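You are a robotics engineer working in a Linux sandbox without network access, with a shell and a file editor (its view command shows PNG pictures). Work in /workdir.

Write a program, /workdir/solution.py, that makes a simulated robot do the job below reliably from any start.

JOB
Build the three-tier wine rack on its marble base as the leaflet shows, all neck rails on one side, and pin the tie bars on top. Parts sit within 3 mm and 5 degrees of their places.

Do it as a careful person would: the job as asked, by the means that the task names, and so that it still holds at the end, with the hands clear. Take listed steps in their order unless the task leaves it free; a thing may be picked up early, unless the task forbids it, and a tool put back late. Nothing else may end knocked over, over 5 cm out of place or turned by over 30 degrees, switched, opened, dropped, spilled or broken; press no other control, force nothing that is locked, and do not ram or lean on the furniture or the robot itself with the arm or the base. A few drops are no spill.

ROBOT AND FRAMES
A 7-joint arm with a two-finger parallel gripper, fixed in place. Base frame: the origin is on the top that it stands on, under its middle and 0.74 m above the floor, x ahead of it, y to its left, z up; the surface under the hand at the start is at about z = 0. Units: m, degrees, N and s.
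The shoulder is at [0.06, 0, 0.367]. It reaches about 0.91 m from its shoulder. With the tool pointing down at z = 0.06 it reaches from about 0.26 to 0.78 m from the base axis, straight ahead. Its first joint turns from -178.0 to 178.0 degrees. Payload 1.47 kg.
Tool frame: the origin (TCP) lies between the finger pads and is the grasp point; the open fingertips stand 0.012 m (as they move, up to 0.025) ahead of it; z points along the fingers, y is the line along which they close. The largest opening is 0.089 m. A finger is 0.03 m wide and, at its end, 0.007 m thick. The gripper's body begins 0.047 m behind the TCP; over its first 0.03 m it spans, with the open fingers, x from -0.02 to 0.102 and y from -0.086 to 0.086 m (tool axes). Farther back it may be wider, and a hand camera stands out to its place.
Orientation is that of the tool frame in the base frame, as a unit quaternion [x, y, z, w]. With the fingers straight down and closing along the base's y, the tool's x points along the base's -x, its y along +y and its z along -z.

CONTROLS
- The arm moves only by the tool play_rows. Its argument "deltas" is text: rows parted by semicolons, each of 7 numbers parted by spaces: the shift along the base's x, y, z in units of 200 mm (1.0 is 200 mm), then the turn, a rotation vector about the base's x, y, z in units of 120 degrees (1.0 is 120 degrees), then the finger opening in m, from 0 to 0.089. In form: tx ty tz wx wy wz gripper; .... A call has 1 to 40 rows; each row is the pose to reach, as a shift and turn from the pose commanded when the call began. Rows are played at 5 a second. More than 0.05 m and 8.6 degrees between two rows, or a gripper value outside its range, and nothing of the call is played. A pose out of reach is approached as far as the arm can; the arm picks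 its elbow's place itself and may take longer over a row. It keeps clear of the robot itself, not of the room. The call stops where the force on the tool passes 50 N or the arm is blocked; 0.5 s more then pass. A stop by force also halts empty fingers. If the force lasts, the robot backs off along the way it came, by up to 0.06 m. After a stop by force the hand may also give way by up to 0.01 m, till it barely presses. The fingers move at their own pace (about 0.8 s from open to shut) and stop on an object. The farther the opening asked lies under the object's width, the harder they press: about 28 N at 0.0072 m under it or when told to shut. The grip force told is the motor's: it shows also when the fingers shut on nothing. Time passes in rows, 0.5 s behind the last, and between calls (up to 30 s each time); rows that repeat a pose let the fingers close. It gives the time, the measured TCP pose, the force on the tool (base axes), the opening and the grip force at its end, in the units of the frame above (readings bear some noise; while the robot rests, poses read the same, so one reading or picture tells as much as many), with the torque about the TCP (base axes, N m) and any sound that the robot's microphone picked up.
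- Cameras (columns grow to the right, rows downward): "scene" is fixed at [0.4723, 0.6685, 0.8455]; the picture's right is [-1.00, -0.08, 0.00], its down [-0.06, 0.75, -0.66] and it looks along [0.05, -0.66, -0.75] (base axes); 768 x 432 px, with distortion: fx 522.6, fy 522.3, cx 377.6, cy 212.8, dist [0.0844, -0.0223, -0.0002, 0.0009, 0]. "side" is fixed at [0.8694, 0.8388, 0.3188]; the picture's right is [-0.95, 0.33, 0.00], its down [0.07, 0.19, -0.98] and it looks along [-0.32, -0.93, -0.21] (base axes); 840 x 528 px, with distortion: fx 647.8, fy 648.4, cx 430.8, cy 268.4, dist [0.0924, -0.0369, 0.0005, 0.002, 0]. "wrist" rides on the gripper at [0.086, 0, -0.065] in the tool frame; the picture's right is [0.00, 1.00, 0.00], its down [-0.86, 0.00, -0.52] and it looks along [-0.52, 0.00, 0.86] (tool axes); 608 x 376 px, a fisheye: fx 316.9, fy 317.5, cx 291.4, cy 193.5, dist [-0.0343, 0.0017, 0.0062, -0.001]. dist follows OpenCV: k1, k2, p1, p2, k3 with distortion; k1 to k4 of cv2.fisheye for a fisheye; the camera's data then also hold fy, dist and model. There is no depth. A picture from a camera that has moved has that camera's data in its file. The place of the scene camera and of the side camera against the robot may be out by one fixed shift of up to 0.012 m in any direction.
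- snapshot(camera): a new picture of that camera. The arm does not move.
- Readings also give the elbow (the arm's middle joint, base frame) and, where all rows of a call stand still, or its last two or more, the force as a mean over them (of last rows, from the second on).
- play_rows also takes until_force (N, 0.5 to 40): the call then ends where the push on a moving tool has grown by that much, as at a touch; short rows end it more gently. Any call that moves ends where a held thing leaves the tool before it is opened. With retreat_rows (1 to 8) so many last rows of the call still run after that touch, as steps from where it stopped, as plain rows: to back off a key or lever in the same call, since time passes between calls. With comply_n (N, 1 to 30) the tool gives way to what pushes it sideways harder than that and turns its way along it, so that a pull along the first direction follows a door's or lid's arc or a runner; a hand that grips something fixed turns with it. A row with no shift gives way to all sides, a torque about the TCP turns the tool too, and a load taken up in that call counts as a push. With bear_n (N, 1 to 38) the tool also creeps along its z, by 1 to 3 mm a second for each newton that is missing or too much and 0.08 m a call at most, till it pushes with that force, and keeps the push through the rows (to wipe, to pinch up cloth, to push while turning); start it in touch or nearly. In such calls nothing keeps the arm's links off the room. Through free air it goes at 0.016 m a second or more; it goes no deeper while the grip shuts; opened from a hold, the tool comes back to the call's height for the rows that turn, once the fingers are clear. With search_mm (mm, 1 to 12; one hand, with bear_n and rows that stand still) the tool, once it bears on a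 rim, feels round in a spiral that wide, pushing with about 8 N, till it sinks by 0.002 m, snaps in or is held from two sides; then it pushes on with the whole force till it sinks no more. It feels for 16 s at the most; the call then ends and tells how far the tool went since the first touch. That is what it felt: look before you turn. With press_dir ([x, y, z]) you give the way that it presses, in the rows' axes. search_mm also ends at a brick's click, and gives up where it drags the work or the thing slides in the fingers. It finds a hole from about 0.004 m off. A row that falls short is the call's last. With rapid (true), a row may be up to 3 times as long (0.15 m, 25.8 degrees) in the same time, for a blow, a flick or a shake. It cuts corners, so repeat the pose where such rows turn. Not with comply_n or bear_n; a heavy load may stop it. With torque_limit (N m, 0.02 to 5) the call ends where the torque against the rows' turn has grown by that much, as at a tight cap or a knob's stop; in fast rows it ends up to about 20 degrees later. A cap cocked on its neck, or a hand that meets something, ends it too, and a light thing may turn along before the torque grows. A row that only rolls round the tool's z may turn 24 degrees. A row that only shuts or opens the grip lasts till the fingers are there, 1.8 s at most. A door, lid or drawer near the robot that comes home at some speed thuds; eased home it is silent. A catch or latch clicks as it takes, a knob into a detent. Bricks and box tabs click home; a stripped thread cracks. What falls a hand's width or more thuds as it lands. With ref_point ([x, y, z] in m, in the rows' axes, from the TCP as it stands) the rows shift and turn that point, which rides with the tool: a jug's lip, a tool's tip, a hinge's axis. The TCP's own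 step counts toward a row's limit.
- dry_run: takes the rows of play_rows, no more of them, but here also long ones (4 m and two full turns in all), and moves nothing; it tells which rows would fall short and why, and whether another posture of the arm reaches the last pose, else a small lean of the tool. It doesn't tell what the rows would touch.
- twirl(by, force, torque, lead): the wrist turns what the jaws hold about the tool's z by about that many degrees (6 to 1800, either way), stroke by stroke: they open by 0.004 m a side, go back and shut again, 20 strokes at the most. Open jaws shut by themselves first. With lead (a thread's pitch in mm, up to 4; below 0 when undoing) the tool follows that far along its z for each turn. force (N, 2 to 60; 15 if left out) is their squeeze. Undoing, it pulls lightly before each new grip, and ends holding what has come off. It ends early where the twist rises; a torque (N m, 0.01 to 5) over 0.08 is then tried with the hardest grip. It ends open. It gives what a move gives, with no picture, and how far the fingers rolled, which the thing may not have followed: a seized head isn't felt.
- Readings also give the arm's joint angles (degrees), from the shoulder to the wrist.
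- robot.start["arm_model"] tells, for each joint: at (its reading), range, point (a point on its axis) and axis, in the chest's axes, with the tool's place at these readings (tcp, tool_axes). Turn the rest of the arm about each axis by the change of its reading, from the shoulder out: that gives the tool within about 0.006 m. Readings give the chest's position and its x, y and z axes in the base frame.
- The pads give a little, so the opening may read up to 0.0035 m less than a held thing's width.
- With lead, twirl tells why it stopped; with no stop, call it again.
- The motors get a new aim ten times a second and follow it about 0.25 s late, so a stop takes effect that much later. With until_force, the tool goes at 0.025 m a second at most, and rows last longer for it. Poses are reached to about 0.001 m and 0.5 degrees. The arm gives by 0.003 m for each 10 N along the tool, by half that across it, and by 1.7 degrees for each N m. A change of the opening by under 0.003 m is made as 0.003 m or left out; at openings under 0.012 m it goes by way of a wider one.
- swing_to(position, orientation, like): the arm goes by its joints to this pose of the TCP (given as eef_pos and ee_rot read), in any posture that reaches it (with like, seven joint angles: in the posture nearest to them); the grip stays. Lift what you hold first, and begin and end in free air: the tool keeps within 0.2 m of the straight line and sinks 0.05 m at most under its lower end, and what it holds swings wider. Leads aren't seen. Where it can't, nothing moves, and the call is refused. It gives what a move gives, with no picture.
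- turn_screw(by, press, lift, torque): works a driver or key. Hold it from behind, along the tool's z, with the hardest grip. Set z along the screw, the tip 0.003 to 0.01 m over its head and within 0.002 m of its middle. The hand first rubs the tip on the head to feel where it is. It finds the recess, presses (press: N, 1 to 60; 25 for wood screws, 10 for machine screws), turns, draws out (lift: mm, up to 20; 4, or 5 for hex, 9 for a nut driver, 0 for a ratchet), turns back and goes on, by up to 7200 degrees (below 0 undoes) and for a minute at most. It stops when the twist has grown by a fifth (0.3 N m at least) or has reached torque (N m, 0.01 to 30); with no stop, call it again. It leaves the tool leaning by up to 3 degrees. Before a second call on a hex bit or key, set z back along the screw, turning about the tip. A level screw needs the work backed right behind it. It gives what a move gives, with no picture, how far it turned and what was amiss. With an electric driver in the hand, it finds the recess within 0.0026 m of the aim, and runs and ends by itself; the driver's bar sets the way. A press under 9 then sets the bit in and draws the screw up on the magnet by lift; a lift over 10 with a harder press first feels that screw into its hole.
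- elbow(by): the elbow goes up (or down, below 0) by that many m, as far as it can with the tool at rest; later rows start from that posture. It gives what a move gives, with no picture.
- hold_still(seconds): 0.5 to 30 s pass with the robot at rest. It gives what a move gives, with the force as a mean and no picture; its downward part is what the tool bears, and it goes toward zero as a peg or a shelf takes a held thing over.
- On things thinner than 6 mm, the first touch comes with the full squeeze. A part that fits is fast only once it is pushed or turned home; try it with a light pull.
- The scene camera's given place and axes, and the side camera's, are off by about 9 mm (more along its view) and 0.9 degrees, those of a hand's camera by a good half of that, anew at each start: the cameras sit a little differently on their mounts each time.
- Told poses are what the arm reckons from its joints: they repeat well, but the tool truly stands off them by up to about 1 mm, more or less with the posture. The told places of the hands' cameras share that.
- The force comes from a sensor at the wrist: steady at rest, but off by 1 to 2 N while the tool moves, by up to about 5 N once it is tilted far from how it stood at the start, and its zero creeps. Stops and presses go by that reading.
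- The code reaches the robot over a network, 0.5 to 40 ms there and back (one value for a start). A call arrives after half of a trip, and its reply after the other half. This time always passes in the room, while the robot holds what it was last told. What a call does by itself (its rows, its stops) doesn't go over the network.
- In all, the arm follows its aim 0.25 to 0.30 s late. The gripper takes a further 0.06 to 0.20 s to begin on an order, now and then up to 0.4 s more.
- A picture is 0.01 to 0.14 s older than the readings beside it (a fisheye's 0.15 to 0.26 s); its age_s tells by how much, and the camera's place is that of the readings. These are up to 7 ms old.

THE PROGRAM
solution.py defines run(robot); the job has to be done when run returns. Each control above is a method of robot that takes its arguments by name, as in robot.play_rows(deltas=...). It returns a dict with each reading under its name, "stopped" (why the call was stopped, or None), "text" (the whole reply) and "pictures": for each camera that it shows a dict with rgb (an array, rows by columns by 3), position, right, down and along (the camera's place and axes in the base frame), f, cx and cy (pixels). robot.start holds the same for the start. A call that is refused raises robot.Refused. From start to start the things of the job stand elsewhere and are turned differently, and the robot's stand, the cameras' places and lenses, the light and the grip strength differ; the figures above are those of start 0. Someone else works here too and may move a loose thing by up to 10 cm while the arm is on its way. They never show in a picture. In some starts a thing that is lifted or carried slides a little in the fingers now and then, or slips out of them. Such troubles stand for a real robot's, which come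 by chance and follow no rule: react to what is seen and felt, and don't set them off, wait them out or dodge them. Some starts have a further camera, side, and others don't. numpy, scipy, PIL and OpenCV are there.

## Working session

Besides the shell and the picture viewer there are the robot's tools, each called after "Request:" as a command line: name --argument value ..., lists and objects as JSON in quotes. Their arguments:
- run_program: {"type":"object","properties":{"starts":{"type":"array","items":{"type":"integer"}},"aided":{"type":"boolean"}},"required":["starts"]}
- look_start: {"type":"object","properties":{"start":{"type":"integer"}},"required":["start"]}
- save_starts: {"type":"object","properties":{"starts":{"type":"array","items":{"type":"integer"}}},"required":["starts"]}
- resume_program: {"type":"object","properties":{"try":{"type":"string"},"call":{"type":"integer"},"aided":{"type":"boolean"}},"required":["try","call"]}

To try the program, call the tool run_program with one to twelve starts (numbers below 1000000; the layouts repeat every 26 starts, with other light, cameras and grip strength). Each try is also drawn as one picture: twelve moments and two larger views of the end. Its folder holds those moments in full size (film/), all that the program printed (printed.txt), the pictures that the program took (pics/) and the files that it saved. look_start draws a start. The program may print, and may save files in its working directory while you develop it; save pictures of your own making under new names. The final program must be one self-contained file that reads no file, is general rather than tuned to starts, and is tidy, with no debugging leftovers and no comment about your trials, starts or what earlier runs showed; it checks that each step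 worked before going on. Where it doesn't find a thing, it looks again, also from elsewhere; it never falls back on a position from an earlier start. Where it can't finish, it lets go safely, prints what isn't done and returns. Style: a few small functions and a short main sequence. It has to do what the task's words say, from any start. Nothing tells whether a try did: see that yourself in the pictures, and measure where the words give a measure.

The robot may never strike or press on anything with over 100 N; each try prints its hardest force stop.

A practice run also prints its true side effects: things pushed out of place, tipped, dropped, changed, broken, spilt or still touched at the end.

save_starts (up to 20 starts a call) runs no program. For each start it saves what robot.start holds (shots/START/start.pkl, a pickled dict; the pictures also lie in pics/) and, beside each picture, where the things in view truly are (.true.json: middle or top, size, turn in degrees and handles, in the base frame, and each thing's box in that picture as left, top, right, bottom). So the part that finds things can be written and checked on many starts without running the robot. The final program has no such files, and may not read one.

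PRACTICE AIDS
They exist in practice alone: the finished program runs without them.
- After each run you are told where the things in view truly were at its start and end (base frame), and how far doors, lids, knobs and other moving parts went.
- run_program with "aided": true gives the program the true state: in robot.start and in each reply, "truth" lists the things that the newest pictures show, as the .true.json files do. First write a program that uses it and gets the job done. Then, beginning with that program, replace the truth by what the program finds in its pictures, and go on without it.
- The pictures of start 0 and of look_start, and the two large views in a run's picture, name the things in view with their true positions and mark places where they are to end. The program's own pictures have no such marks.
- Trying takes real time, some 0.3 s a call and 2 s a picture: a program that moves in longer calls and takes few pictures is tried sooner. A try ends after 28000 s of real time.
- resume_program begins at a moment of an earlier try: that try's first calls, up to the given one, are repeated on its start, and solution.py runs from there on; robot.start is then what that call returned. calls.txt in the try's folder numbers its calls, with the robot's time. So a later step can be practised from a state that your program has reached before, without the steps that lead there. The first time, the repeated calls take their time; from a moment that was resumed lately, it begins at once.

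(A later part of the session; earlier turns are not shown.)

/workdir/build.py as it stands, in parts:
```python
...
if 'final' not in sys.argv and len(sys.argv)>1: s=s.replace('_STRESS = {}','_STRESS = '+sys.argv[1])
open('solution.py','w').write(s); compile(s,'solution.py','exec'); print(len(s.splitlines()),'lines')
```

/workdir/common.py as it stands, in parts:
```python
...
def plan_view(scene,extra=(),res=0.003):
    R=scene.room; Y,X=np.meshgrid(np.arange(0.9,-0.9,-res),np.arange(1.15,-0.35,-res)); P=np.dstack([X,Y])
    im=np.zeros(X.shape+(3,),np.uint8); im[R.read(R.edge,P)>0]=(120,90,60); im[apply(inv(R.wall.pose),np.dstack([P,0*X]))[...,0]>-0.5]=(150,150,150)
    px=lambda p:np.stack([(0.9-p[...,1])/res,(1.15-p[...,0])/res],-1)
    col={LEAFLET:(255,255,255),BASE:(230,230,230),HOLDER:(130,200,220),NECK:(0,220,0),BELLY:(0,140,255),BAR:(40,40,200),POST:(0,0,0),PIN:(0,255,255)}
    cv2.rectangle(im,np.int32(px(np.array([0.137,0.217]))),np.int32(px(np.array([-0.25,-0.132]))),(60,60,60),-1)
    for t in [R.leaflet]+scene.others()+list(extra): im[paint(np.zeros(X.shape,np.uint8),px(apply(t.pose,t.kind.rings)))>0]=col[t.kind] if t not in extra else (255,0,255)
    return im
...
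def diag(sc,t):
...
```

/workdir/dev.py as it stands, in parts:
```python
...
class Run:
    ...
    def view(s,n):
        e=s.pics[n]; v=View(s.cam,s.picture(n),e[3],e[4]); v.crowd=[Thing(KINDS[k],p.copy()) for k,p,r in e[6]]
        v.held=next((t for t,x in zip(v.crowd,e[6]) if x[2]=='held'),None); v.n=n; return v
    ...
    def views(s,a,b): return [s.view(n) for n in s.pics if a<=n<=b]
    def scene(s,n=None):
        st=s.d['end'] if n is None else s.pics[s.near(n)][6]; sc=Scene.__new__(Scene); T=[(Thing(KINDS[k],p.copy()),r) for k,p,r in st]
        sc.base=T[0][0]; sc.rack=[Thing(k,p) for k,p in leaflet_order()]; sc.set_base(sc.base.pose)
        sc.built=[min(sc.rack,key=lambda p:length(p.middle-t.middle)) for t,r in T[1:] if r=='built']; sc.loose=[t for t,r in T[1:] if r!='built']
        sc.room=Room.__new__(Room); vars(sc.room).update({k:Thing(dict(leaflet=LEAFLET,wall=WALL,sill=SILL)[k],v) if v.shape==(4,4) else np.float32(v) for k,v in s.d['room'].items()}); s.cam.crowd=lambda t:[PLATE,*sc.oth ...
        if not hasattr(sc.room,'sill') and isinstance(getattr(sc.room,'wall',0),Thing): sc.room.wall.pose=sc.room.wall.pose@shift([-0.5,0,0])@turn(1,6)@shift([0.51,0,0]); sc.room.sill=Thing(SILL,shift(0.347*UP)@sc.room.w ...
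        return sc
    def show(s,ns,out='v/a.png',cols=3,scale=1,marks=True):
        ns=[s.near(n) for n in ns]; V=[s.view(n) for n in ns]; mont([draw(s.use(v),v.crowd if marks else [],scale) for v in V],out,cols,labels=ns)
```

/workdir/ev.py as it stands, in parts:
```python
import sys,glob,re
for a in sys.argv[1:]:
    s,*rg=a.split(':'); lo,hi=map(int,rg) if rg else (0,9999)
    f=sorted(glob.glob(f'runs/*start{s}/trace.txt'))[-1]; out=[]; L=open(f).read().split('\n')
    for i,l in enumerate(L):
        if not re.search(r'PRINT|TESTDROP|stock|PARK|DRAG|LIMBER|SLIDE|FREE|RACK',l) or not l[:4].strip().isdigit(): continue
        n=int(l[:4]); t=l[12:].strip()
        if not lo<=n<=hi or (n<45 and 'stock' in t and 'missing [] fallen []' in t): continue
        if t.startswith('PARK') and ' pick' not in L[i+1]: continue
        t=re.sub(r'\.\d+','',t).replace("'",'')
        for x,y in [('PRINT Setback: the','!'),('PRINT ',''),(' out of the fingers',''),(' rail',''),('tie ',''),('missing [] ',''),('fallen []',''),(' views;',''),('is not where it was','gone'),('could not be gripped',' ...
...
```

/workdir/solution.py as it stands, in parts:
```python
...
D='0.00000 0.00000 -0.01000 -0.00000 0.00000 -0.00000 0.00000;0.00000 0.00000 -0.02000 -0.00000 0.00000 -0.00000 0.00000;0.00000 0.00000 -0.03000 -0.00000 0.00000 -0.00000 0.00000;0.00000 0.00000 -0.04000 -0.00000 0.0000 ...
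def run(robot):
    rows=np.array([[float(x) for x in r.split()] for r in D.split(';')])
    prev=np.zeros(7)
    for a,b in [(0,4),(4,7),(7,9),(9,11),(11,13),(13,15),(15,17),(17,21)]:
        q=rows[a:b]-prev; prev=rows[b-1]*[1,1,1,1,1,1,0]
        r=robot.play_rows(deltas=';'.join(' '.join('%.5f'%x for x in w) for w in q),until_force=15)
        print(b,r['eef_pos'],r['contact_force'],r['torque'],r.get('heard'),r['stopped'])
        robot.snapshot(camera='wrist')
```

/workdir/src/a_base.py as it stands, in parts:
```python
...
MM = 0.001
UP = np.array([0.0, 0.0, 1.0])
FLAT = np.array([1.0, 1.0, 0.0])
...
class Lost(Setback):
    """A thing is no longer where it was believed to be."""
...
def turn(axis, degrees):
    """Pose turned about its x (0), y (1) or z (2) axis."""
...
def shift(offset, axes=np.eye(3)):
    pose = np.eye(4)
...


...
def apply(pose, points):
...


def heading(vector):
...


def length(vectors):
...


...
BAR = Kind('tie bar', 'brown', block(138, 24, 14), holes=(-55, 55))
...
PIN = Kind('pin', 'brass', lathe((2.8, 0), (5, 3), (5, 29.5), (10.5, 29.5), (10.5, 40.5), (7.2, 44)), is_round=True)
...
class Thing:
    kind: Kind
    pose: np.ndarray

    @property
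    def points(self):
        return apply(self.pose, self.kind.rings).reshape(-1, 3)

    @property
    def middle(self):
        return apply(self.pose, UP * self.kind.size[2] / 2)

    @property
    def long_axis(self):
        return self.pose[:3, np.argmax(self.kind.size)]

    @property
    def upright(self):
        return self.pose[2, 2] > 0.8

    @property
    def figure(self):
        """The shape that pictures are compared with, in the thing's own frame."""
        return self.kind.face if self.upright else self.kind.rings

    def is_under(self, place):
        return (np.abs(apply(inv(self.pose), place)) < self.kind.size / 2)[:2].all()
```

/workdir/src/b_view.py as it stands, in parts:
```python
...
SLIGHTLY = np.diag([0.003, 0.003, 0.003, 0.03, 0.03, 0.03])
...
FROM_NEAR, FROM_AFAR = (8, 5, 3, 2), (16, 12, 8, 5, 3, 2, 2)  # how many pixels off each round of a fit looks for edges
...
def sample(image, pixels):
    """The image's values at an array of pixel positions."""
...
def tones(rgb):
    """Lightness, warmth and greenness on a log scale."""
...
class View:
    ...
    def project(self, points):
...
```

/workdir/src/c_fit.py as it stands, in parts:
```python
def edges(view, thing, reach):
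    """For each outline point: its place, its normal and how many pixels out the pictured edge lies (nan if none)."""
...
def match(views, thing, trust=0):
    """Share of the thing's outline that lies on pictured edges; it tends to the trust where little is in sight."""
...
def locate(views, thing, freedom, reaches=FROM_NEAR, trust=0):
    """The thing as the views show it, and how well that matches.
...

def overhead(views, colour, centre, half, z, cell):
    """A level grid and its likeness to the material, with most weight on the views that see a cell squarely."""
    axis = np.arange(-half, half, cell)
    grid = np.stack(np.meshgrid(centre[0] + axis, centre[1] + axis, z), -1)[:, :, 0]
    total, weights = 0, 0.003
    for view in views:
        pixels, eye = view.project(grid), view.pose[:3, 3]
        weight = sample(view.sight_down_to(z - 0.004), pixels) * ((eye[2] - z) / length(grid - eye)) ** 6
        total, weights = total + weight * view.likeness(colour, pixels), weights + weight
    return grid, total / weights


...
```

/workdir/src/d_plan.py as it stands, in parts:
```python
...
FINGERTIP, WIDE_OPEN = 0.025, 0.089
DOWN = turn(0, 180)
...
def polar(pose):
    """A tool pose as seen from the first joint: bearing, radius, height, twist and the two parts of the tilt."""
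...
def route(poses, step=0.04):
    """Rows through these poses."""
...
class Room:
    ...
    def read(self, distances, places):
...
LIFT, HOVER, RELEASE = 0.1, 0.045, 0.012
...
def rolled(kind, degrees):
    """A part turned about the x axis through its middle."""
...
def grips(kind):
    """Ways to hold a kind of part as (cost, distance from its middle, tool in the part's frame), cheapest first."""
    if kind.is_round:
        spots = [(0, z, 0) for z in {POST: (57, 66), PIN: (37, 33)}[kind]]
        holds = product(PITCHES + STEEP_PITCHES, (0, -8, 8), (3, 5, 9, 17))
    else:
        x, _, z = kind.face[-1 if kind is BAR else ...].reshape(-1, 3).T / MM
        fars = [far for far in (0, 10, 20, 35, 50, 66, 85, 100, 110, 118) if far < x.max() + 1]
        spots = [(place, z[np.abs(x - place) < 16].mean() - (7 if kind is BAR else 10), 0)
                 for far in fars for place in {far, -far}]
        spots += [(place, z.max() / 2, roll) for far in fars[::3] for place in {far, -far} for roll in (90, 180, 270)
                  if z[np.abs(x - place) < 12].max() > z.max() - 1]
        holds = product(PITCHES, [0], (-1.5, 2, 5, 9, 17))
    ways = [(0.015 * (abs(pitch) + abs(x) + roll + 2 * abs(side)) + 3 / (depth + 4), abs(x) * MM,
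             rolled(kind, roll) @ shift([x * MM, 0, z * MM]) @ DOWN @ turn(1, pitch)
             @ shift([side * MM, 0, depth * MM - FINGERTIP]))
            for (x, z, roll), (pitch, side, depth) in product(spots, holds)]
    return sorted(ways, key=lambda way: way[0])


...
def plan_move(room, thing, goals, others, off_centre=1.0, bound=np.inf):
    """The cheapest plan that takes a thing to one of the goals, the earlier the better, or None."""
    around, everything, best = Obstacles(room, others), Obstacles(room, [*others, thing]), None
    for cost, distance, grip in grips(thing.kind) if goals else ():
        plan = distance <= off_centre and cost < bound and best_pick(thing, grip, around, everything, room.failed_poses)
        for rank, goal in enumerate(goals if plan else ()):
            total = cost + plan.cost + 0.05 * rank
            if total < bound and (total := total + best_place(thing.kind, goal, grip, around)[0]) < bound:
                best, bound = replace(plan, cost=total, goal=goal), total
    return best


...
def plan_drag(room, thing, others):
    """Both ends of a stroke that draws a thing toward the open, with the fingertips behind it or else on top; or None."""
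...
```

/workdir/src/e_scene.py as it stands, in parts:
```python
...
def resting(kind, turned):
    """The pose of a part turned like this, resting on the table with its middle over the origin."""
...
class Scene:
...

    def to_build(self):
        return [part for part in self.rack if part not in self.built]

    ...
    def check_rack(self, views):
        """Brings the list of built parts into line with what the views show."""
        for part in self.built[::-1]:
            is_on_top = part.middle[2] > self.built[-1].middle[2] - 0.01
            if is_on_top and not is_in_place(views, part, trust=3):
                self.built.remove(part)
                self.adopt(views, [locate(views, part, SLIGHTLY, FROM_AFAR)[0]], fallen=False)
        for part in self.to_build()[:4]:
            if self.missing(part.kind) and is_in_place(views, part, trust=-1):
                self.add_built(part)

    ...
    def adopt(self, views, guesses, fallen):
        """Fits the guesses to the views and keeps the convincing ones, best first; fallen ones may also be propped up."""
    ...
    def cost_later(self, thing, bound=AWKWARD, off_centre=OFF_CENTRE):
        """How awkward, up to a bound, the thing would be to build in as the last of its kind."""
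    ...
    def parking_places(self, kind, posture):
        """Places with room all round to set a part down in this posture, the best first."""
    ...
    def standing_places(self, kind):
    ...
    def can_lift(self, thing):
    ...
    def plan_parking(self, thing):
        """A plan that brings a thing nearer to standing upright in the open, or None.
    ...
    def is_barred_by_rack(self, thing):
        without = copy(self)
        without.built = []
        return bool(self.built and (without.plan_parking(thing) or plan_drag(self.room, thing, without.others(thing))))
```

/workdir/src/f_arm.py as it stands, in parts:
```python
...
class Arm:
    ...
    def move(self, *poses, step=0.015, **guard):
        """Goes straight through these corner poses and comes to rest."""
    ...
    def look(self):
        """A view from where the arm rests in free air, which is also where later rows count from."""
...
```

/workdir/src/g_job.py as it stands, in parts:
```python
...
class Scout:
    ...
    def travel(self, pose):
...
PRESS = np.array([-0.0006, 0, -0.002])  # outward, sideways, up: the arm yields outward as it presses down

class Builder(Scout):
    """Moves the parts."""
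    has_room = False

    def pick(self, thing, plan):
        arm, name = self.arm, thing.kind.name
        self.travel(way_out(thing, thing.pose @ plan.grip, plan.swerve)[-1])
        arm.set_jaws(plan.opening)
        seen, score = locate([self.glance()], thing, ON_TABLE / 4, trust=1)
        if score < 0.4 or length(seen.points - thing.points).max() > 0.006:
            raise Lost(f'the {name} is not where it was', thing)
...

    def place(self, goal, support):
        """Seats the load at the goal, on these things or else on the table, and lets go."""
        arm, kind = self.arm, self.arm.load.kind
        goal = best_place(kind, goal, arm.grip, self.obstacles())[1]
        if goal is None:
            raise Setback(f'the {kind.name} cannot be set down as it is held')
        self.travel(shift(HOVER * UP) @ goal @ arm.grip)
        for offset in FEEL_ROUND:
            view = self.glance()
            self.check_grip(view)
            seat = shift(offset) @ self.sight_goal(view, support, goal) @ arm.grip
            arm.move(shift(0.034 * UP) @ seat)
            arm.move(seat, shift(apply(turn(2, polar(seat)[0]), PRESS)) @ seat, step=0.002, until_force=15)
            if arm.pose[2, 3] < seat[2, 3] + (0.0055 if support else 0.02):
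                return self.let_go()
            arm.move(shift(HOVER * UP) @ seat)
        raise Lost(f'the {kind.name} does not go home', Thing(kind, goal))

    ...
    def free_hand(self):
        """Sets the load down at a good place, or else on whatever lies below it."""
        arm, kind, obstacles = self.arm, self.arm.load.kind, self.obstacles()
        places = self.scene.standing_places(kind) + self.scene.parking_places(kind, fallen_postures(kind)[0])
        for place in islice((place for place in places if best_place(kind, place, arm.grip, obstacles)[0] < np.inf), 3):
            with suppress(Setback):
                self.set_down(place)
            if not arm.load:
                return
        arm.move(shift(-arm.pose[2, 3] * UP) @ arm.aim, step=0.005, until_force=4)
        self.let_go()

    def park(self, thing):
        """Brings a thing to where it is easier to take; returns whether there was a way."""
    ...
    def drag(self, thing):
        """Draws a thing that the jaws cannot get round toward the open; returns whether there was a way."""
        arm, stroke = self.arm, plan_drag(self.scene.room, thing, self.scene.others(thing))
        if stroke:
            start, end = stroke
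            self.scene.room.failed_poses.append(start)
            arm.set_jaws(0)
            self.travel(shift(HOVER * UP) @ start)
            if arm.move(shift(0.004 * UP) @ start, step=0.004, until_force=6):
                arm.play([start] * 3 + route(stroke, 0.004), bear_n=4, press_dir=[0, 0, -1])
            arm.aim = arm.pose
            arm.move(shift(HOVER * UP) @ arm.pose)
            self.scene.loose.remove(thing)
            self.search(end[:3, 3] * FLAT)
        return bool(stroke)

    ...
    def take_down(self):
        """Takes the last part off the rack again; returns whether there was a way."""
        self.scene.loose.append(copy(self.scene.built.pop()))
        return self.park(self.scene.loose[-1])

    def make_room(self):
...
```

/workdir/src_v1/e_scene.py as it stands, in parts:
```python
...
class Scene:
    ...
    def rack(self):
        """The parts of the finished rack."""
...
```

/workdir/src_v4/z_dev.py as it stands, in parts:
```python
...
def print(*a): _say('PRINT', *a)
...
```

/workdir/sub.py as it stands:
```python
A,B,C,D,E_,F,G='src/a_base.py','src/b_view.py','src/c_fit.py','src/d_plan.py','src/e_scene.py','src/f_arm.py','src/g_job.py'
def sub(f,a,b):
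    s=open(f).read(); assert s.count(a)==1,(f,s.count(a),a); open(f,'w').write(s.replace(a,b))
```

View /workdir/v/a.png

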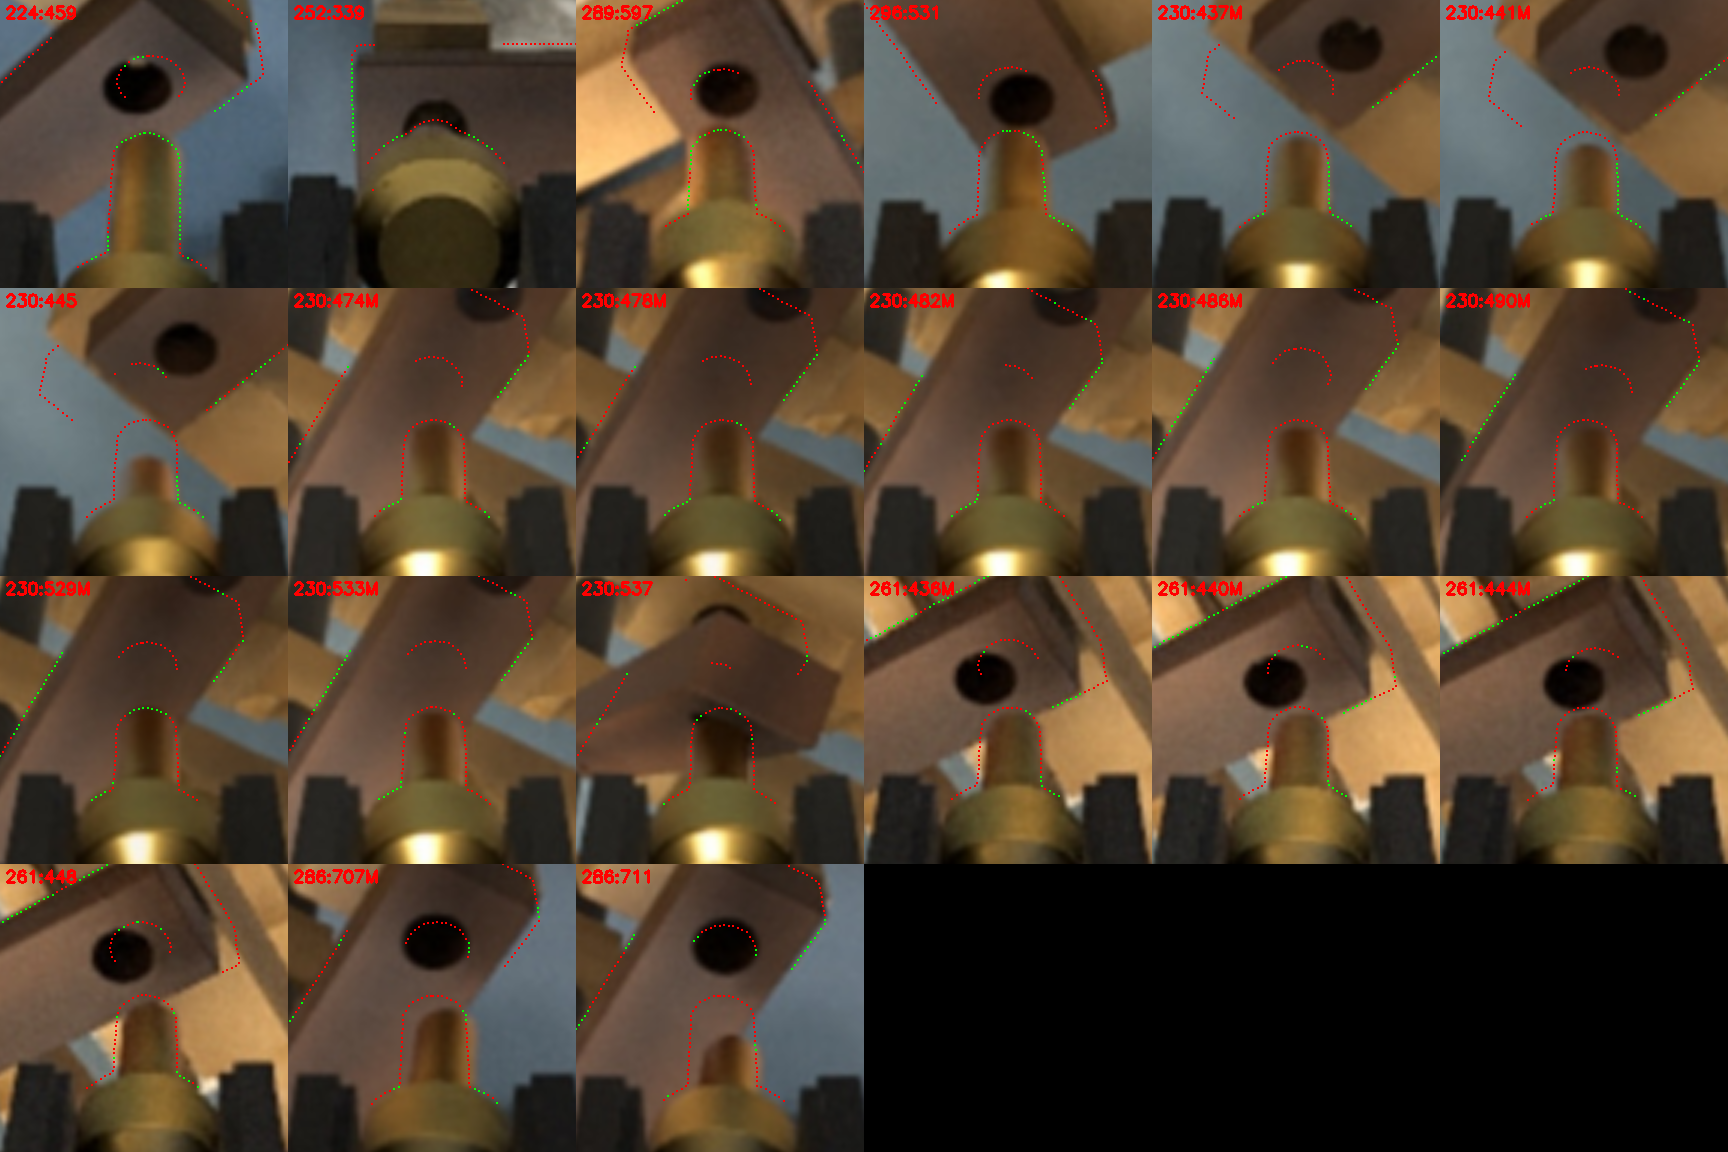

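```bash
cd /workdir && cat > t36.py <<'E'
from dev import *
R=[]
for s in range(286,298):
    r=Run('022_start%d'%s)
    for n,e in r.pics.items():
        c=r.calls.get(n+1)
        if c and c[2]=='play_rows' and not c[4]['stopped']:
            d=np.array([float(x) for x in c[3]['deltas'].split(';')[-1].split()])
            if length(d[3:6])<0.02:
                err=np.array(c[4]['eef_pos'])-e[3][:3,3]-d[:3]*0.2; ax=turn(2,polar(e[3])[0])[:3,:3]
                R.append(np.r_[d[:3]*200@ax,err*1000@ax])
R=np.array(R); np.set_printoptions(precision=2,suppress=True)
lat=length(R[:,:2])
for name,m in [('short',(R[:,2]>-15)&(lat<5)),('long',(R[:,2]<-50)&(lat<5)),('lat',lat>15)]:
    print(name,m.sum(),R[m,3:].mean(0),R[m,3:].std(0),'along',np.mean(np.sum(R[m,:2]*R[m,3:5],1)/np.maximum(lat[m],1e-3)),np.mean(lat[m]))
E
python3 t36.py
```

```text
short 414 [-0.09 -0.03  0.05] [0.37 0.37 0.45] along 0.16987088130799596 0.6540135094953328
long 417 [0.09 0.02 0.02] [0.37 0.39 0.36] along 0.11986957350604557 0.8297858539267665
lat 21 [-0.18 -0.04 -0.02] [0.4  0.35 0.32] along 0.15170695738024692 114.11670055916841
```

```bash
cd /workdir && cp -r src src_v5 && python3 - <<'E'
from sub import *
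sub(A,'''        return (np.abs(apply(inv(self.pose), place)) < self.kind.size / 2)[:2].all()
''','''        return (np.abs(apply(inv(self.pose), place)) < self.kind.size / 2)[:2].all()

    def bears(self, other):
        """Whether the other thing stands on this one or sticks in it."""
        return self.upright and self.is_under(other.middle) and other.bottom - 0.003 < self.top < other.top - 0.005
''')
sub(A,'''    @property
    def long_axis(self):''','''    @property
    def top(self):
        return self.points[:, 2].max()

    @property
    def bottom(self):
        return self.points[:, 2].min()

    @property
    def long_axis(self):''')
import re
for f in (B,C,D,E_,F,G):
    s=open(f).read()
    s=re.sub(r'\b(thing|slab|part|propped)\.points\[:, 2\]\.max\(\)',r'\1.top',s); s=re.sub(r'\b(thing|slab|part|propped)\.points\[:, 2\]\.min\(\)',r'\1.bottom',s)
    open(f,'w').write(s)
sub(D,'''    for cost, distance, grip in grips(thing.kind) if goals else ():''','''    for cost, distance, grip in grips(thing.kind) if goals and not any(map(thing.bears, others)) else ():''')
sub(E_,'''                self.adopt(views, [locate(views, part, SLIGHTLY, FROM_AFAR)[0]], fallen=False)
''','''                self.adopt(views, [locate(views, part, SLIGHTLY, FROM_AFAR)[0]], fallen=False)
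                for pin in filter(part.bears, self.built[:]):
                    self.count_as_loose(pin)
''')
sub(E_,'''    def to_build(self):''','''    def count_as_loose(self, part):
        self.built.remove(part)
        self.loose.append(copy(part))
        return self.loose[-1]

    def to_build(self):''')
sub(G,'''        self.scene.loose.append(copy(self.scene.built.pop()))
        return self.park(self.scene.loose[-1])
''','''        return self.park(self.scene.count_as_loose(self.scene.built[-1]))
''')
sub(C,'''def overhead(views, colour, centre, half, z, cell):
    """A level grid and its likeness to the material, with most weight on the views that see a cell squarely."""
    axis = np.arange(-half, half, cell)
    grid = np.stack(np.meshgrid(centre[0] + axis, centre[1] + axis, z), -1)[:, :, 0]
    total, weights = 0, 0.003
''','''def level_grid(centre, half, z, cell):
    axis = np.arange(-half, half, cell)
    return np.stack(np.meshgrid(centre[0] + axis, centre[1] + axis, z), -1)[:, :, 0]


def find_hole(view, place):
    """The middle of the dark, round hole that opens upward near a place, or None."""
    grid = level_grid(place, 0.02, place[2], 0.00025)
    light, radii = tones(sample(view.rgb, view.project(grid)))[..., 0], length(grid - place)[48:113, 48:113]
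    scores = cv2.matchTemplate(light, np.float32(radii > 0.0054), cv2.TM_CCOEFF_NORMED, mask=np.uint8(radii < 0.0078))
    _, score, _, (column, row) = cv2.minMaxLoc(np.nan_to_num(scores, posinf=0))
    return grid[32 + row, 32 + column] if score > 0.7 else None


def overhead(views, colour, centre, half, z, cell):
    """A level grid and its likeness to the material, with most weight on the views that see a cell squarely."""
    grid, total, weights = level_grid(centre, half, z, cell), 0, 0.003
''')
sub(G,'''    def place(self, goal, support):''','''    def thread(self, bar, seat):
        """Feeds the pin's tip into the hole of the loose bar and draws both to above the seat; returns whether it went in."""
        arm, mouth = self.arm, (seat @ inv(self.arm.grip))[:3, 3] * FLAT + bar.top * UP
        arm.move(shift(-0.025 * FLAT * seat[:3, 0]) @ arm.aim)
        hole = find_hole(arm.look(), mouth)
        if hole is None:
            raise Lost('the hole of the tie bar is not over that of the rail', bar)
        above, within = (shift(hole - mouth + height * UP) @ seat for height in (0.036, 0.021))
        arm.move(shift(0.005 * UP) @ above, above)
        return arm.move(within, shift(0.02 * UP) @ seat, step=0.001, until_force=PUSH[PIN])

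    def place(self, goal, support):''')
sub(G,'''            arm.move(shift(0.034 * UP) @ seat)
            arm.move(seat, shift(apply(turn(2, polar(seat)[0]), PRESS)) @ seat, step=0.002, until_force=15)
''','''            if self.thread(bar, seat) if bar else arm.move(shift(0.034 * UP) @ seat):
                pressed = shift(apply(turn(2, polar(seat)[0]), PRESS)) @ seat
                arm.move(seat, pressed, step=0.002, until_force=PUSH.get(kind, 15))
''')
sub(G,'''        self.travel(shift(HOVER * UP) @ goal @ arm.grip)
''','''        self.travel(shift(HOVER * UP) @ goal @ arm.grip)
        bar = next((part for part in support if part.kind is BAR and part.bears(Thing(kind, goal))), None)
''')
sub(G,'''

class Builder(Scout):''','''PUSH = {PIN: 6}  # N; a pin that is pushed harder onto a rim swings away between the pads


class Builder(Scout):''')
E
python3 ev.py 287 | cut -c1-2500
```

```text
== 287
71 PARK belly (711 -360 20) | 88 PARK belly (700 -411 20) | 313 DROP bar b (-45 87 312) | 315 ! bar slipped. | 324 stock 3 [(bar, (370 -407 41))] | 324 DRAG bar (370 -407 41) None | 324 DRAG bar (370 -407 41) ((-52 -30 0)) | 324 take down 14 | 324 PARK belly (423 -239 244) | 338 DRAG bar (370 -407 41) None | 338 DRAG bar (370 -407 41) ((-52 -30 0)) | 338 take down 13 | 338 PARK neck (408 -347 244) | 352 DRAG bar (370 -407 41) None | 352 DRAG bar (370 -407 41) ((-52 -30 0)) | 352 take down 12 | 352 PARK post (322 -224 193) | 366 DRAG bar (370 -407 41) None | 366 DRAG bar (370 -407 41) ((-52 -30 0)) | 366 take down 11 | 366 PARK post (307 -333 193) | 380 DRAG bar (370 -407 41) None | 380 DRAG bar (370 -407 41) ((-52 -30 0)) | 380 take down 10 | 380 PARK post (524 -253 193) | 394 DRAG bar (370 -407 41) None | 394 DRAG bar (370 -407 41) ((-52 -30 0)) | 394 take down 9 | 394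 PARK post (509 -362 193) | 408 DRAG bar (370 -407 41) None | 408 DRAG bar (370 -407 41) ((-52 -30 0)) | 408 take down 8 | 408 PARK belly (423 -239 142) | 422 DRAG bar (370 -407 41) None | 422 DRAG bar (370 -407 41) ((-52 -30 0)) | 422 take down 7 | 422 PARK neck (408 -347 142) | 436 DRAG bar (370 -407 41) ((-15 -58 0)) | 448 stock 3 [(bar, (368 -418 22))] | 448 DRAG bar (368 -418 22) ((-42 -42 0)) | 460 stock 3 [(bar, (349 -428 12))] | 460 DRAG bar (349 -428 12) ((-42 -42 0)) | 472 stock 3 [(bar, (307 -469 12))] | 472 DRAG bar (307 -469 12) None | 472 DRAG bar (307 -469 12) ((52 30 0)) | 472 take down 6 | 472 PARK post (322 -224 91) | 488 DRAG bar (307 -469 12) None | 488 DRAG bar (307 -469 12) ((52 30 0)) | 488 take down 5 | 488 PARK post (307 -333 91) | 504 DRAG bar (307 -469 12) None | 504 DRAG bar (307 -469 12) ((52 30 0)) | 504 take down 4 | 504 PARK post (524 -253 91) | 512 DROP post b (121 -98 188) | 514 ! post slipped. | 523 stock 3 [(bar, (308 -470 12)), (post, (220 -208 11))] | 523 PARK post (220 -208 11) | 537 ! pin gone. | 537 FREE HAND | 559 stock 3 [(bar, (308 -470 12)), (pin, (259 -168 8))] | 559 PARK pin (259 -168 8) | 569 DROP pin b (14 177 85) | 571 ! pin slipped. | 584 stock 3 [(bar, (307 -469 12))] | 584 DRAG bar (307 -469 12) None | 584 DRAG bar (307 -469 12) ((52 30 0)) | 584 take down 3 | 584 PARK post (509 -362 91) | 597 ! pin gone. | 597 FREE HAND | 619 stock 3 [(bar, (308 -469 12)), (pin, (446 -456 8))] | 619 PARK pin (446 -456 8) | 639 DRAG bar (308 -469 12) None | 639 DRAG bar (308 -469 12) ((52 30 0)) | 639 take down 2 | 639 PARK belly (423 -239 40) | 658 DRAG b
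```

```bash
cd /workdir && cat > t37.py <<'E'
from dev import *
r=Run('022_start287'); sc=r.scene(476)
t=[x for x in sc.loose if x.kind is BAR and not x.upright][0]
diag(sc,t)
cv2.imwrite('v/b.png',plan_view(sc))
r.show([318,321,469,472,537,597],cols=3,scale=1)
a=cv2.imread('v/a.png'); b=cv2.imread('v/b.png'); b=cv2.copyMakeBorder(b,0,0,0,a.shape[1]-b.shape[1],cv2.BORDER_CONSTANT); cv2.imwrite('v/a.png',np.vstack([a,b]))
t0=time.time(); print(sc.can_lift(t), sc.plan_parking(t), time.time()-t0)
E
python3 t37.py
```

```text
tie bar [ 0.308 -0.47   0.012] {'strain': 3060, 'clear table': 182, 'pick': 112, 'clear pin': 66, 'clear neck rail': 54, 'clear marble base': 16, 'clear tie bar': 14} (np.float64(0.005), [-57.07, 0.52, 0.03, -79.45, -0.51, -0.1])
True None 78.76928353309631
```

View /workdir/v/a.png

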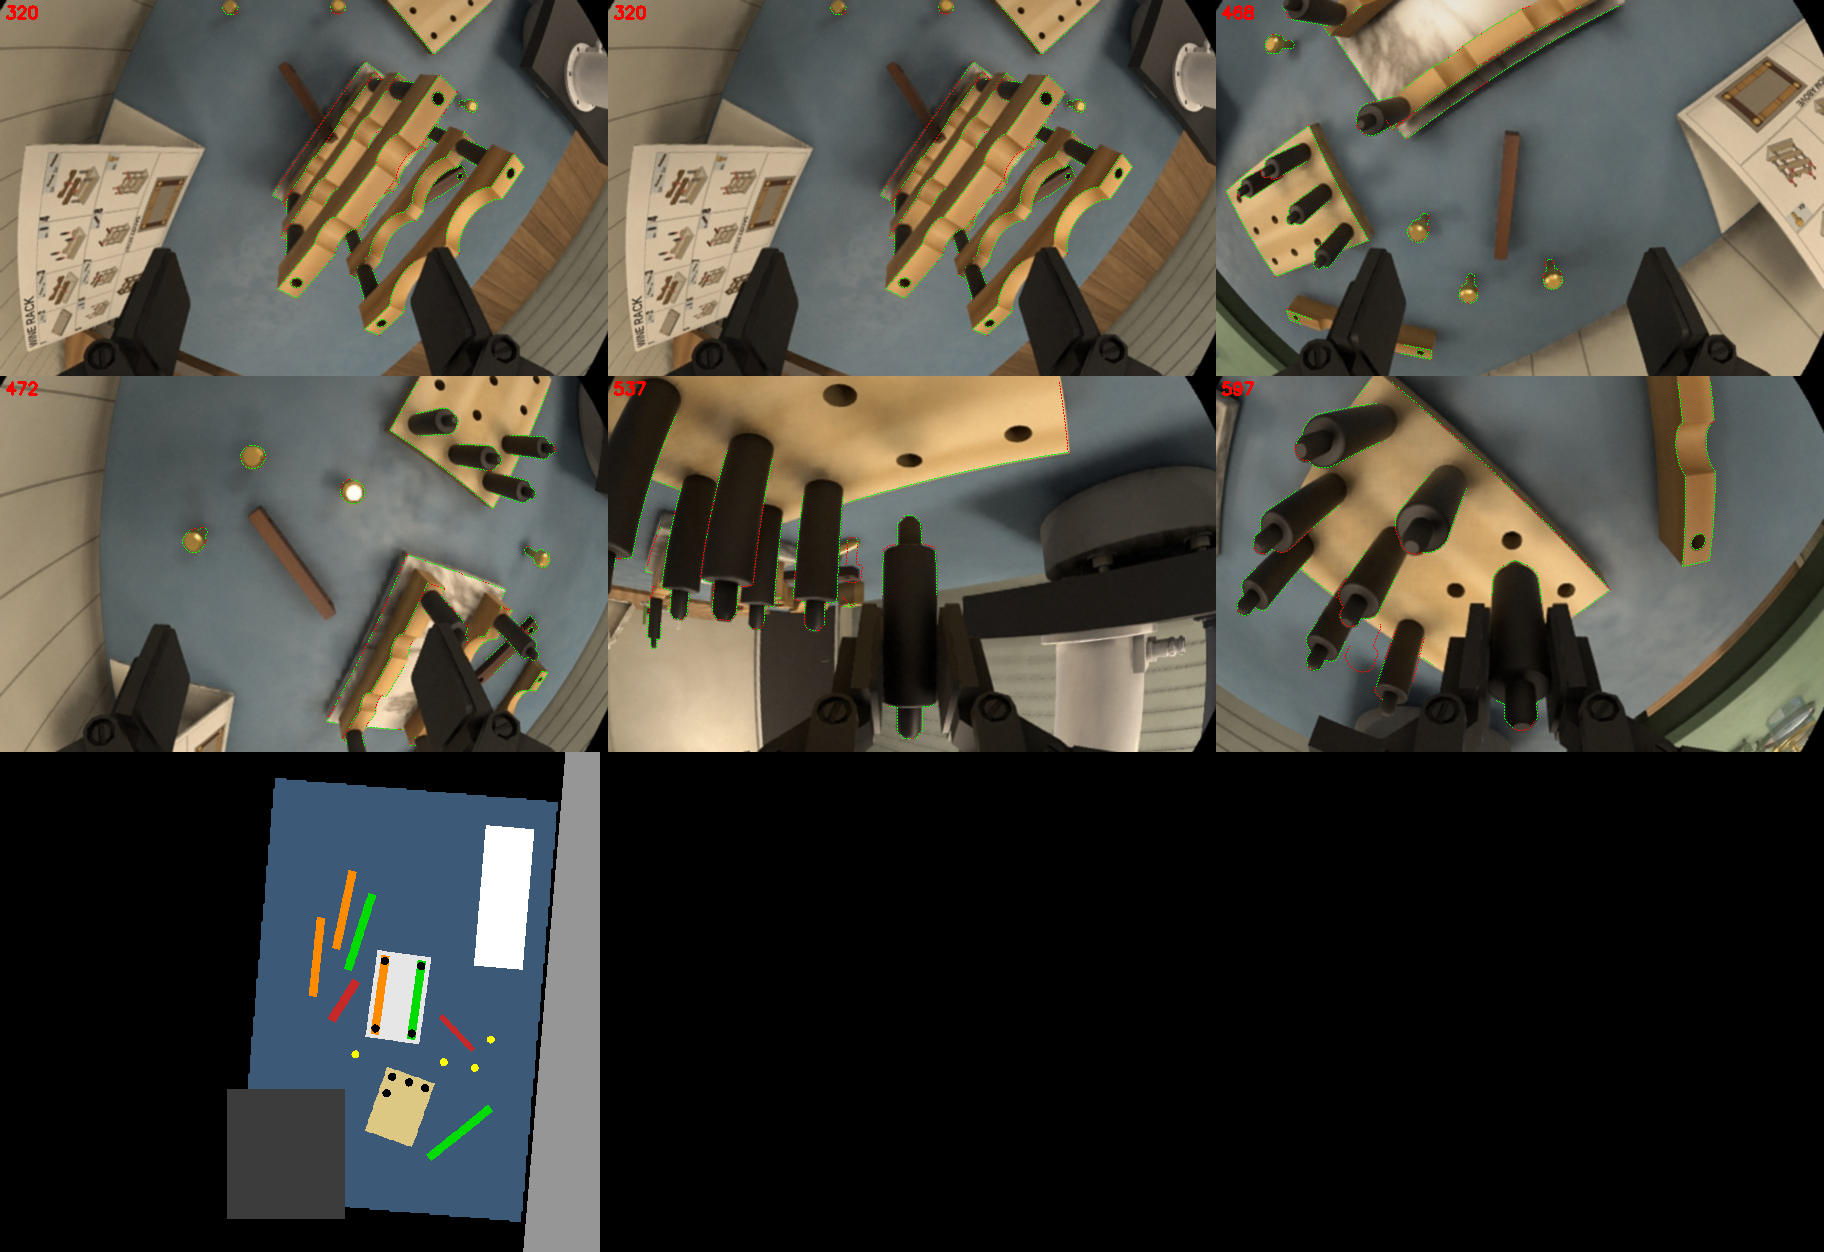

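```bash
cd /workdir && cat > t38.py <<'E'
from dev import *
r=Run('022_start287'); sc=r.scene(476)
t=[x for x in sc.loose if x.kind is BAR and not x.upright][0]
kind,others=t.kind,sc.others(t)
plan=lambda s,e: plan_move(sc.room,Thing(kind,s),e,others)
sp=sc.standing_places(kind); print(len(sp))
goals=list(islice((p for p in sp if sc.cost_later(Thing(kind,p))<AWKWARD),8)); print([np.round(g[:2,3],2).tolist() for g in goals])
ends=sc.parking_places(kind,resting(kind,turn(1,90))); print(len(ends))
for e in ends[:14]: print(np.round(Thing(kind,e).middle,2),round(heading(e[:3,1])-polar(e)[0])%180,bool(plan(e,goals)),bool(plan(t.pose,[e])))
print(round(heading(t.long_axis)-polar(t.pose)[0])%180)
E
time python3 t38.py
```

```text
40
[[0.38, -0.55], [0.43, -0.51], [-0.05, -0.52], [-0.09, -0.46], [0.64, 0.0], [0.38, -0.55], [0.43, -0.51], [0.35, -0.5]]
40
[ 0.37 -0.55  0.07] 1 False False
[ 0.38 -0.55  0.07] 135 False True
[ 0.38 -0.55  0.07] 45 False True
[ 0.35 -0.5   0.07] 90 False True
[ 0.4  -0.47  0.07] 135 False True
[ 0.4  -0.47  0.07] 90 False True
[-0.1  -0.5   0.07] 1 False False
[ 0.35 -0.5   0.07] 135 False True
[-0.1  -0.5   0.07] 46 False True
[-0.05 -0.52  0.07] 44 False True
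[ 0.43 -0.51  0.07] 90 False True
[-0.1  -0.5   0.07] 90 False True
[ 0.35 -0.5   0.07] 45 False True
[-0.05 -0.52  0.07] 136 False True
106
real	0m25.287s
user	0m25.446s
sys	0m0.036s
```

```bash
cd /workdir && python3 - <<'E'
from sub import *
sub(D,'''             rolled(kind, roll) @ shift([x * MM, 0, z * MM]) @ DOWN @ turn(1, pitch)
             @ shift([side * MM, 0, depth * MM - FINGERTIP]))''','''             rolled(kind, roll) @ shift([x * MM, 0, max(z, 0.28 * min(abs(pitch), 45)) * MM]) @ DOWN @ turn(1, pitch)
             @ shift([side * MM, 0, depth * MM - FINGERTIP]))''')
sub(E_,'''        return bool(self.built and (without.plan_parking(thing) or plan_drag(self.room, thing, without.others(thing))))
''','''        if without.can_lift(thing):
            return bool(self.built and without.plan_parking(thing))
        return bool(self.built and plan_drag(self.room, thing, without.others(thing)))
''')
open('solution.py','w').write('''
def run(robot):
    robot.play_rows(deltas='0 0 0 0 0 0 0;0 0 0 0 0 0 0')
    r=robot.play_rows(deltas=';'.join('0 0 %.3f 0 0 0 0'%(-0.04*k) for k in range(1,40)),until_force=4); print(r['eef_pos'],r['stopped'])
    for kw in (dict(until_force=15),dict(until_force=15,comply_n=10),dict(comply_n=10)):
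        try:
            r=robot.play_rows(deltas=';'.join('0 %.3f 0 0 0 0 0'%(0.01*max(k-3,0)) for k in range(1,10)),bear_n=4,press_dir=[0,0,-1],**kw); print(kw,r['eef_pos'],r['contact_force'],r['stopped'])
        except robot.Refused as e: print(kw,e)
''')
E
time python3 t38.py
```

```text
40
[[0.38, -0.55], [0.43, -0.51], [-0.05, -0.52], [-0.09, -0.46], [0.64, 0.0], [0.38, -0.55], [0.43, -0.51], [0.35, -0.5]]
40
[ 0.37 -0.55  0.07] 1 True False
[ 0.38 -0.55  0.07] 135 True True
[ 0.38 -0.55  0.07] 45 True True
[ 0.35 -0.5   0.07] 90 False True
[ 0.4  -0.47  0.07] 135 True True
[ 0.4  -0.47  0.07] 90 False True
[-0.1  -0.5   0.07] 1 True False
[ 0.35 -0.5   0.07] 135 True True
[-0.1  -0.5   0.07] 46 True True
[-0.05 -0.52  0.07] 44 True True
[ 0.43 -0.51  0.07] 90 False True
[-0.1  -0.5   0.07] 90 False True
[ 0.35 -0.5   0.07] 45 True True
[-0.05 -0.52  0.07] 136 True True
106
real	0m19.620s
user	0m19.729s
sys	0m0.040s
```

Request:
run_program --starts '[0]' --aided true

```text
start 0: the program ran to its end; ended at 20 s after 5 calls; force stops 1, the hardest at 50 N; side effects: wr base is still touched; picture: runs/026_start0/film.png
truly, at the start (base frame, m): marble base middle [0.462, -0.002, 0.018], turned -139.0 degrees; neck rail middle [0.441, 0.267, 0.02], turned 24.0 degrees; belly rail middle [0.746, 0.135, 0.02], turned -156.0 degrees; rack post middle [0.384, -0.182, 0.053], turned -138.0 degrees; rack post middle [0.346, -0.217, 0.053], turned -138.0 degrees; rack post middle [0.307, -0.252, 0.053], turned -138.0 degrees; rack post middle [0.269, -0.287, 0.053], turned -138.0 degrees; neck rail middle [0.637, 0.244, 0.02], turned -120.0 degrees; belly rail middle [0.757, 0.026, 0.02], turned 49.0 degrees; rack post middle [0.419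, -0.221, 0.053], turned -138.0 degrees; rack post middle [0.381, -0.255, 0.053], turned -138.0 degrees; rack post middle [0.342, -0.29, 0.053], turned -138.0 degrees; rack post middle [0.303, -0.325, 0.053], turned -138.0 degrees; neck rail middle [0.683, 0.184, 0.02], turned -138.0 degrees; belly rail middle [0.648, -0.24, 0.02], turned 118.0 degrees; tie bar middle [0.14, -0.335, 0.007], turned 174.0 degrees
truly, at the end (base frame, m): marble base middle [0.462, -0.002, 0.018], turned -139.0 degrees; neck rail middle [0.441, 0.267, 0.02], turned 24.0 degrees; belly rail middle [0.746, 0.135, 0.02], turned -156.0 degrees; rack post middle [0.384, -0.182, 0.053], turned -138.0 degrees; rack post middle [0.346, -0.217, 0.053], turned -138.0 degrees; rack post middle [0.307, -0.252, 0.053], turned -138.0 degrees; rack post middle [0.269, -0.287, 0.053], turned -138.0 degrees; neck rail middle [0.637, 0.244, 0.02], turned -120.0 degrees; belly rail middle [0.757, 0.026, 0.02], turned 49.0 degrees; rack post middle [0.419, -0.221, 0.053], turned -138.0 degrees; rack post middle [0.381, -0.255, 0.053], turned -138.0 degrees; rack post middle [0.342, -0.29, 0.053], turned -138.0 degrees; rack post middle [0.303, -0.325, 0.053], turned -138.0 degrees; neck rail middle [0.683, 0.184, 0.02], turned -138.0 degrees; belly rail middle [0.648, -0.24, 0.02], turned 118.0 degrees; tie bar middle [0.14, -0.335, 0.007], turned 174.0 degrees
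[0.463, -0.0255, 0.0442] stopped in row 34: the force on the tool passed its limit at 50 N (the readings are from after the stop); the commanded pose is now the measured one
{'until_force': 15} [0.463, -0.0133, 0.0443] [-0.6, -1.3, 2.6] None
{'until_force': 15, 'comply_n': 10} [0.4629, -0.0031, 0.0444] [-0.6, -3.3, 5.9] None
{'comply_n': 10} [0.4624, 0.0109, 0.0442] [0.1, -2.2, 3.5] None
```

```bash
cd /workdir && python3 - <<'E'
from sub import *
sub(G,"route(stroke, 0.004), bear_n=4, press_dir=[0, 0, -1])","route(stroke, 0.0025), bear_n=4, press_dir=[0, 0, -1], until_force=15)")
sub(G,"@ arm.aim, step=0.005, until_force=4)","@ arm.aim, step=0.003, until_force=4)")
sub(G,"step=0.001, until_force=PUSH[PIN])","step=0.0008, until_force=PUSH[PIN])")
E
cat > t39.py <<'E'
from dev import *
r=Run('022_start286')
for a,b in ((275,283),(287,297),(287,320)):
    sc=r.scene(b); V=r.views(a,b)
    for part in sc.built[2:]:
        seen,s=locate(V,part,SLIGHTLY/2,trust=3); print(b,sc.rack.index(part),round(s,2),np.round((seen.middle-part.middle)*1000,1),[(len(edges(v,part,3)[2]),round(match([v],part),2)) for v in V][:6])
r.show([277,280,283,291,294,297],cols=3,scale=1)
E
python3 t39.py | sed 's/np.float64//g'
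```

```text
283 2 1.39 [-0.3 -0.   0. ] [(0, (0.0)), (0, (0.0)), (27, (0.65))]
283 3 1.62 [-0.1  0.  -0.1] [(0, (0.0)), (0, (0.0)), (23, (0.7))]
283 4 3.0 [0. 0. 0.] [(0, (0.0)), (0, (0.0)), (0, (0.0))]
283 5 1.23 [ 0.1 -0.1  0.1] [(0, (0.0)), (56, (0.83)), (0, (0.0))]
283 6 0.33 [-0. -0.  0.] [(0, (0.0)), (0, (0.0)), (85, (0.01))]
297 2 1.15 [-0.2 -0.2 -0. ] [(0, (0.0)), (0, (0.0)), (49, (0.64))]
297 3 2.05 [-0. -0. -0.] [(0, (0.0)), (0, (0.0)), (9, (0.47))]
297 4 0.74 [-0.1 -0.1  0. ] [(0, (0.0)), (34, (0.09)), (0, (0.0))]
297 5 1.88 [0. 0. 0.] [(0, (0.0)), (4, (0.14)), (0, (0.0))]
320 2 1.03 [-0.2  0.1 -0.1] [(0, (0.0)), (0, (0.0)), (49, (0.64)), (0, (0.0)), (8, (0.44)), (44, (0.78))]
320 3 0.96 [ 0.2  0.1 -0.2] [(0, (0.0)), (0, (0.0)), (9, (0.47)), (38, (0.58)), (37, (0.47)), (35, (0.64))]
320 4 0.36 [-1.  -0.7  0.2] [(0, (0.0)), (34, (0.09)), (0, (0.0)), (20, (0.53)), (38, (0.15)), (41, (0.02))]
320 5 1.07 [ 0.3  0.3 -0. ] [(0, (0.0)), (4, (0.14)), (0, (0.0)), (31, (0.76)), (43, (0.81)), (41, (0.8))]
```

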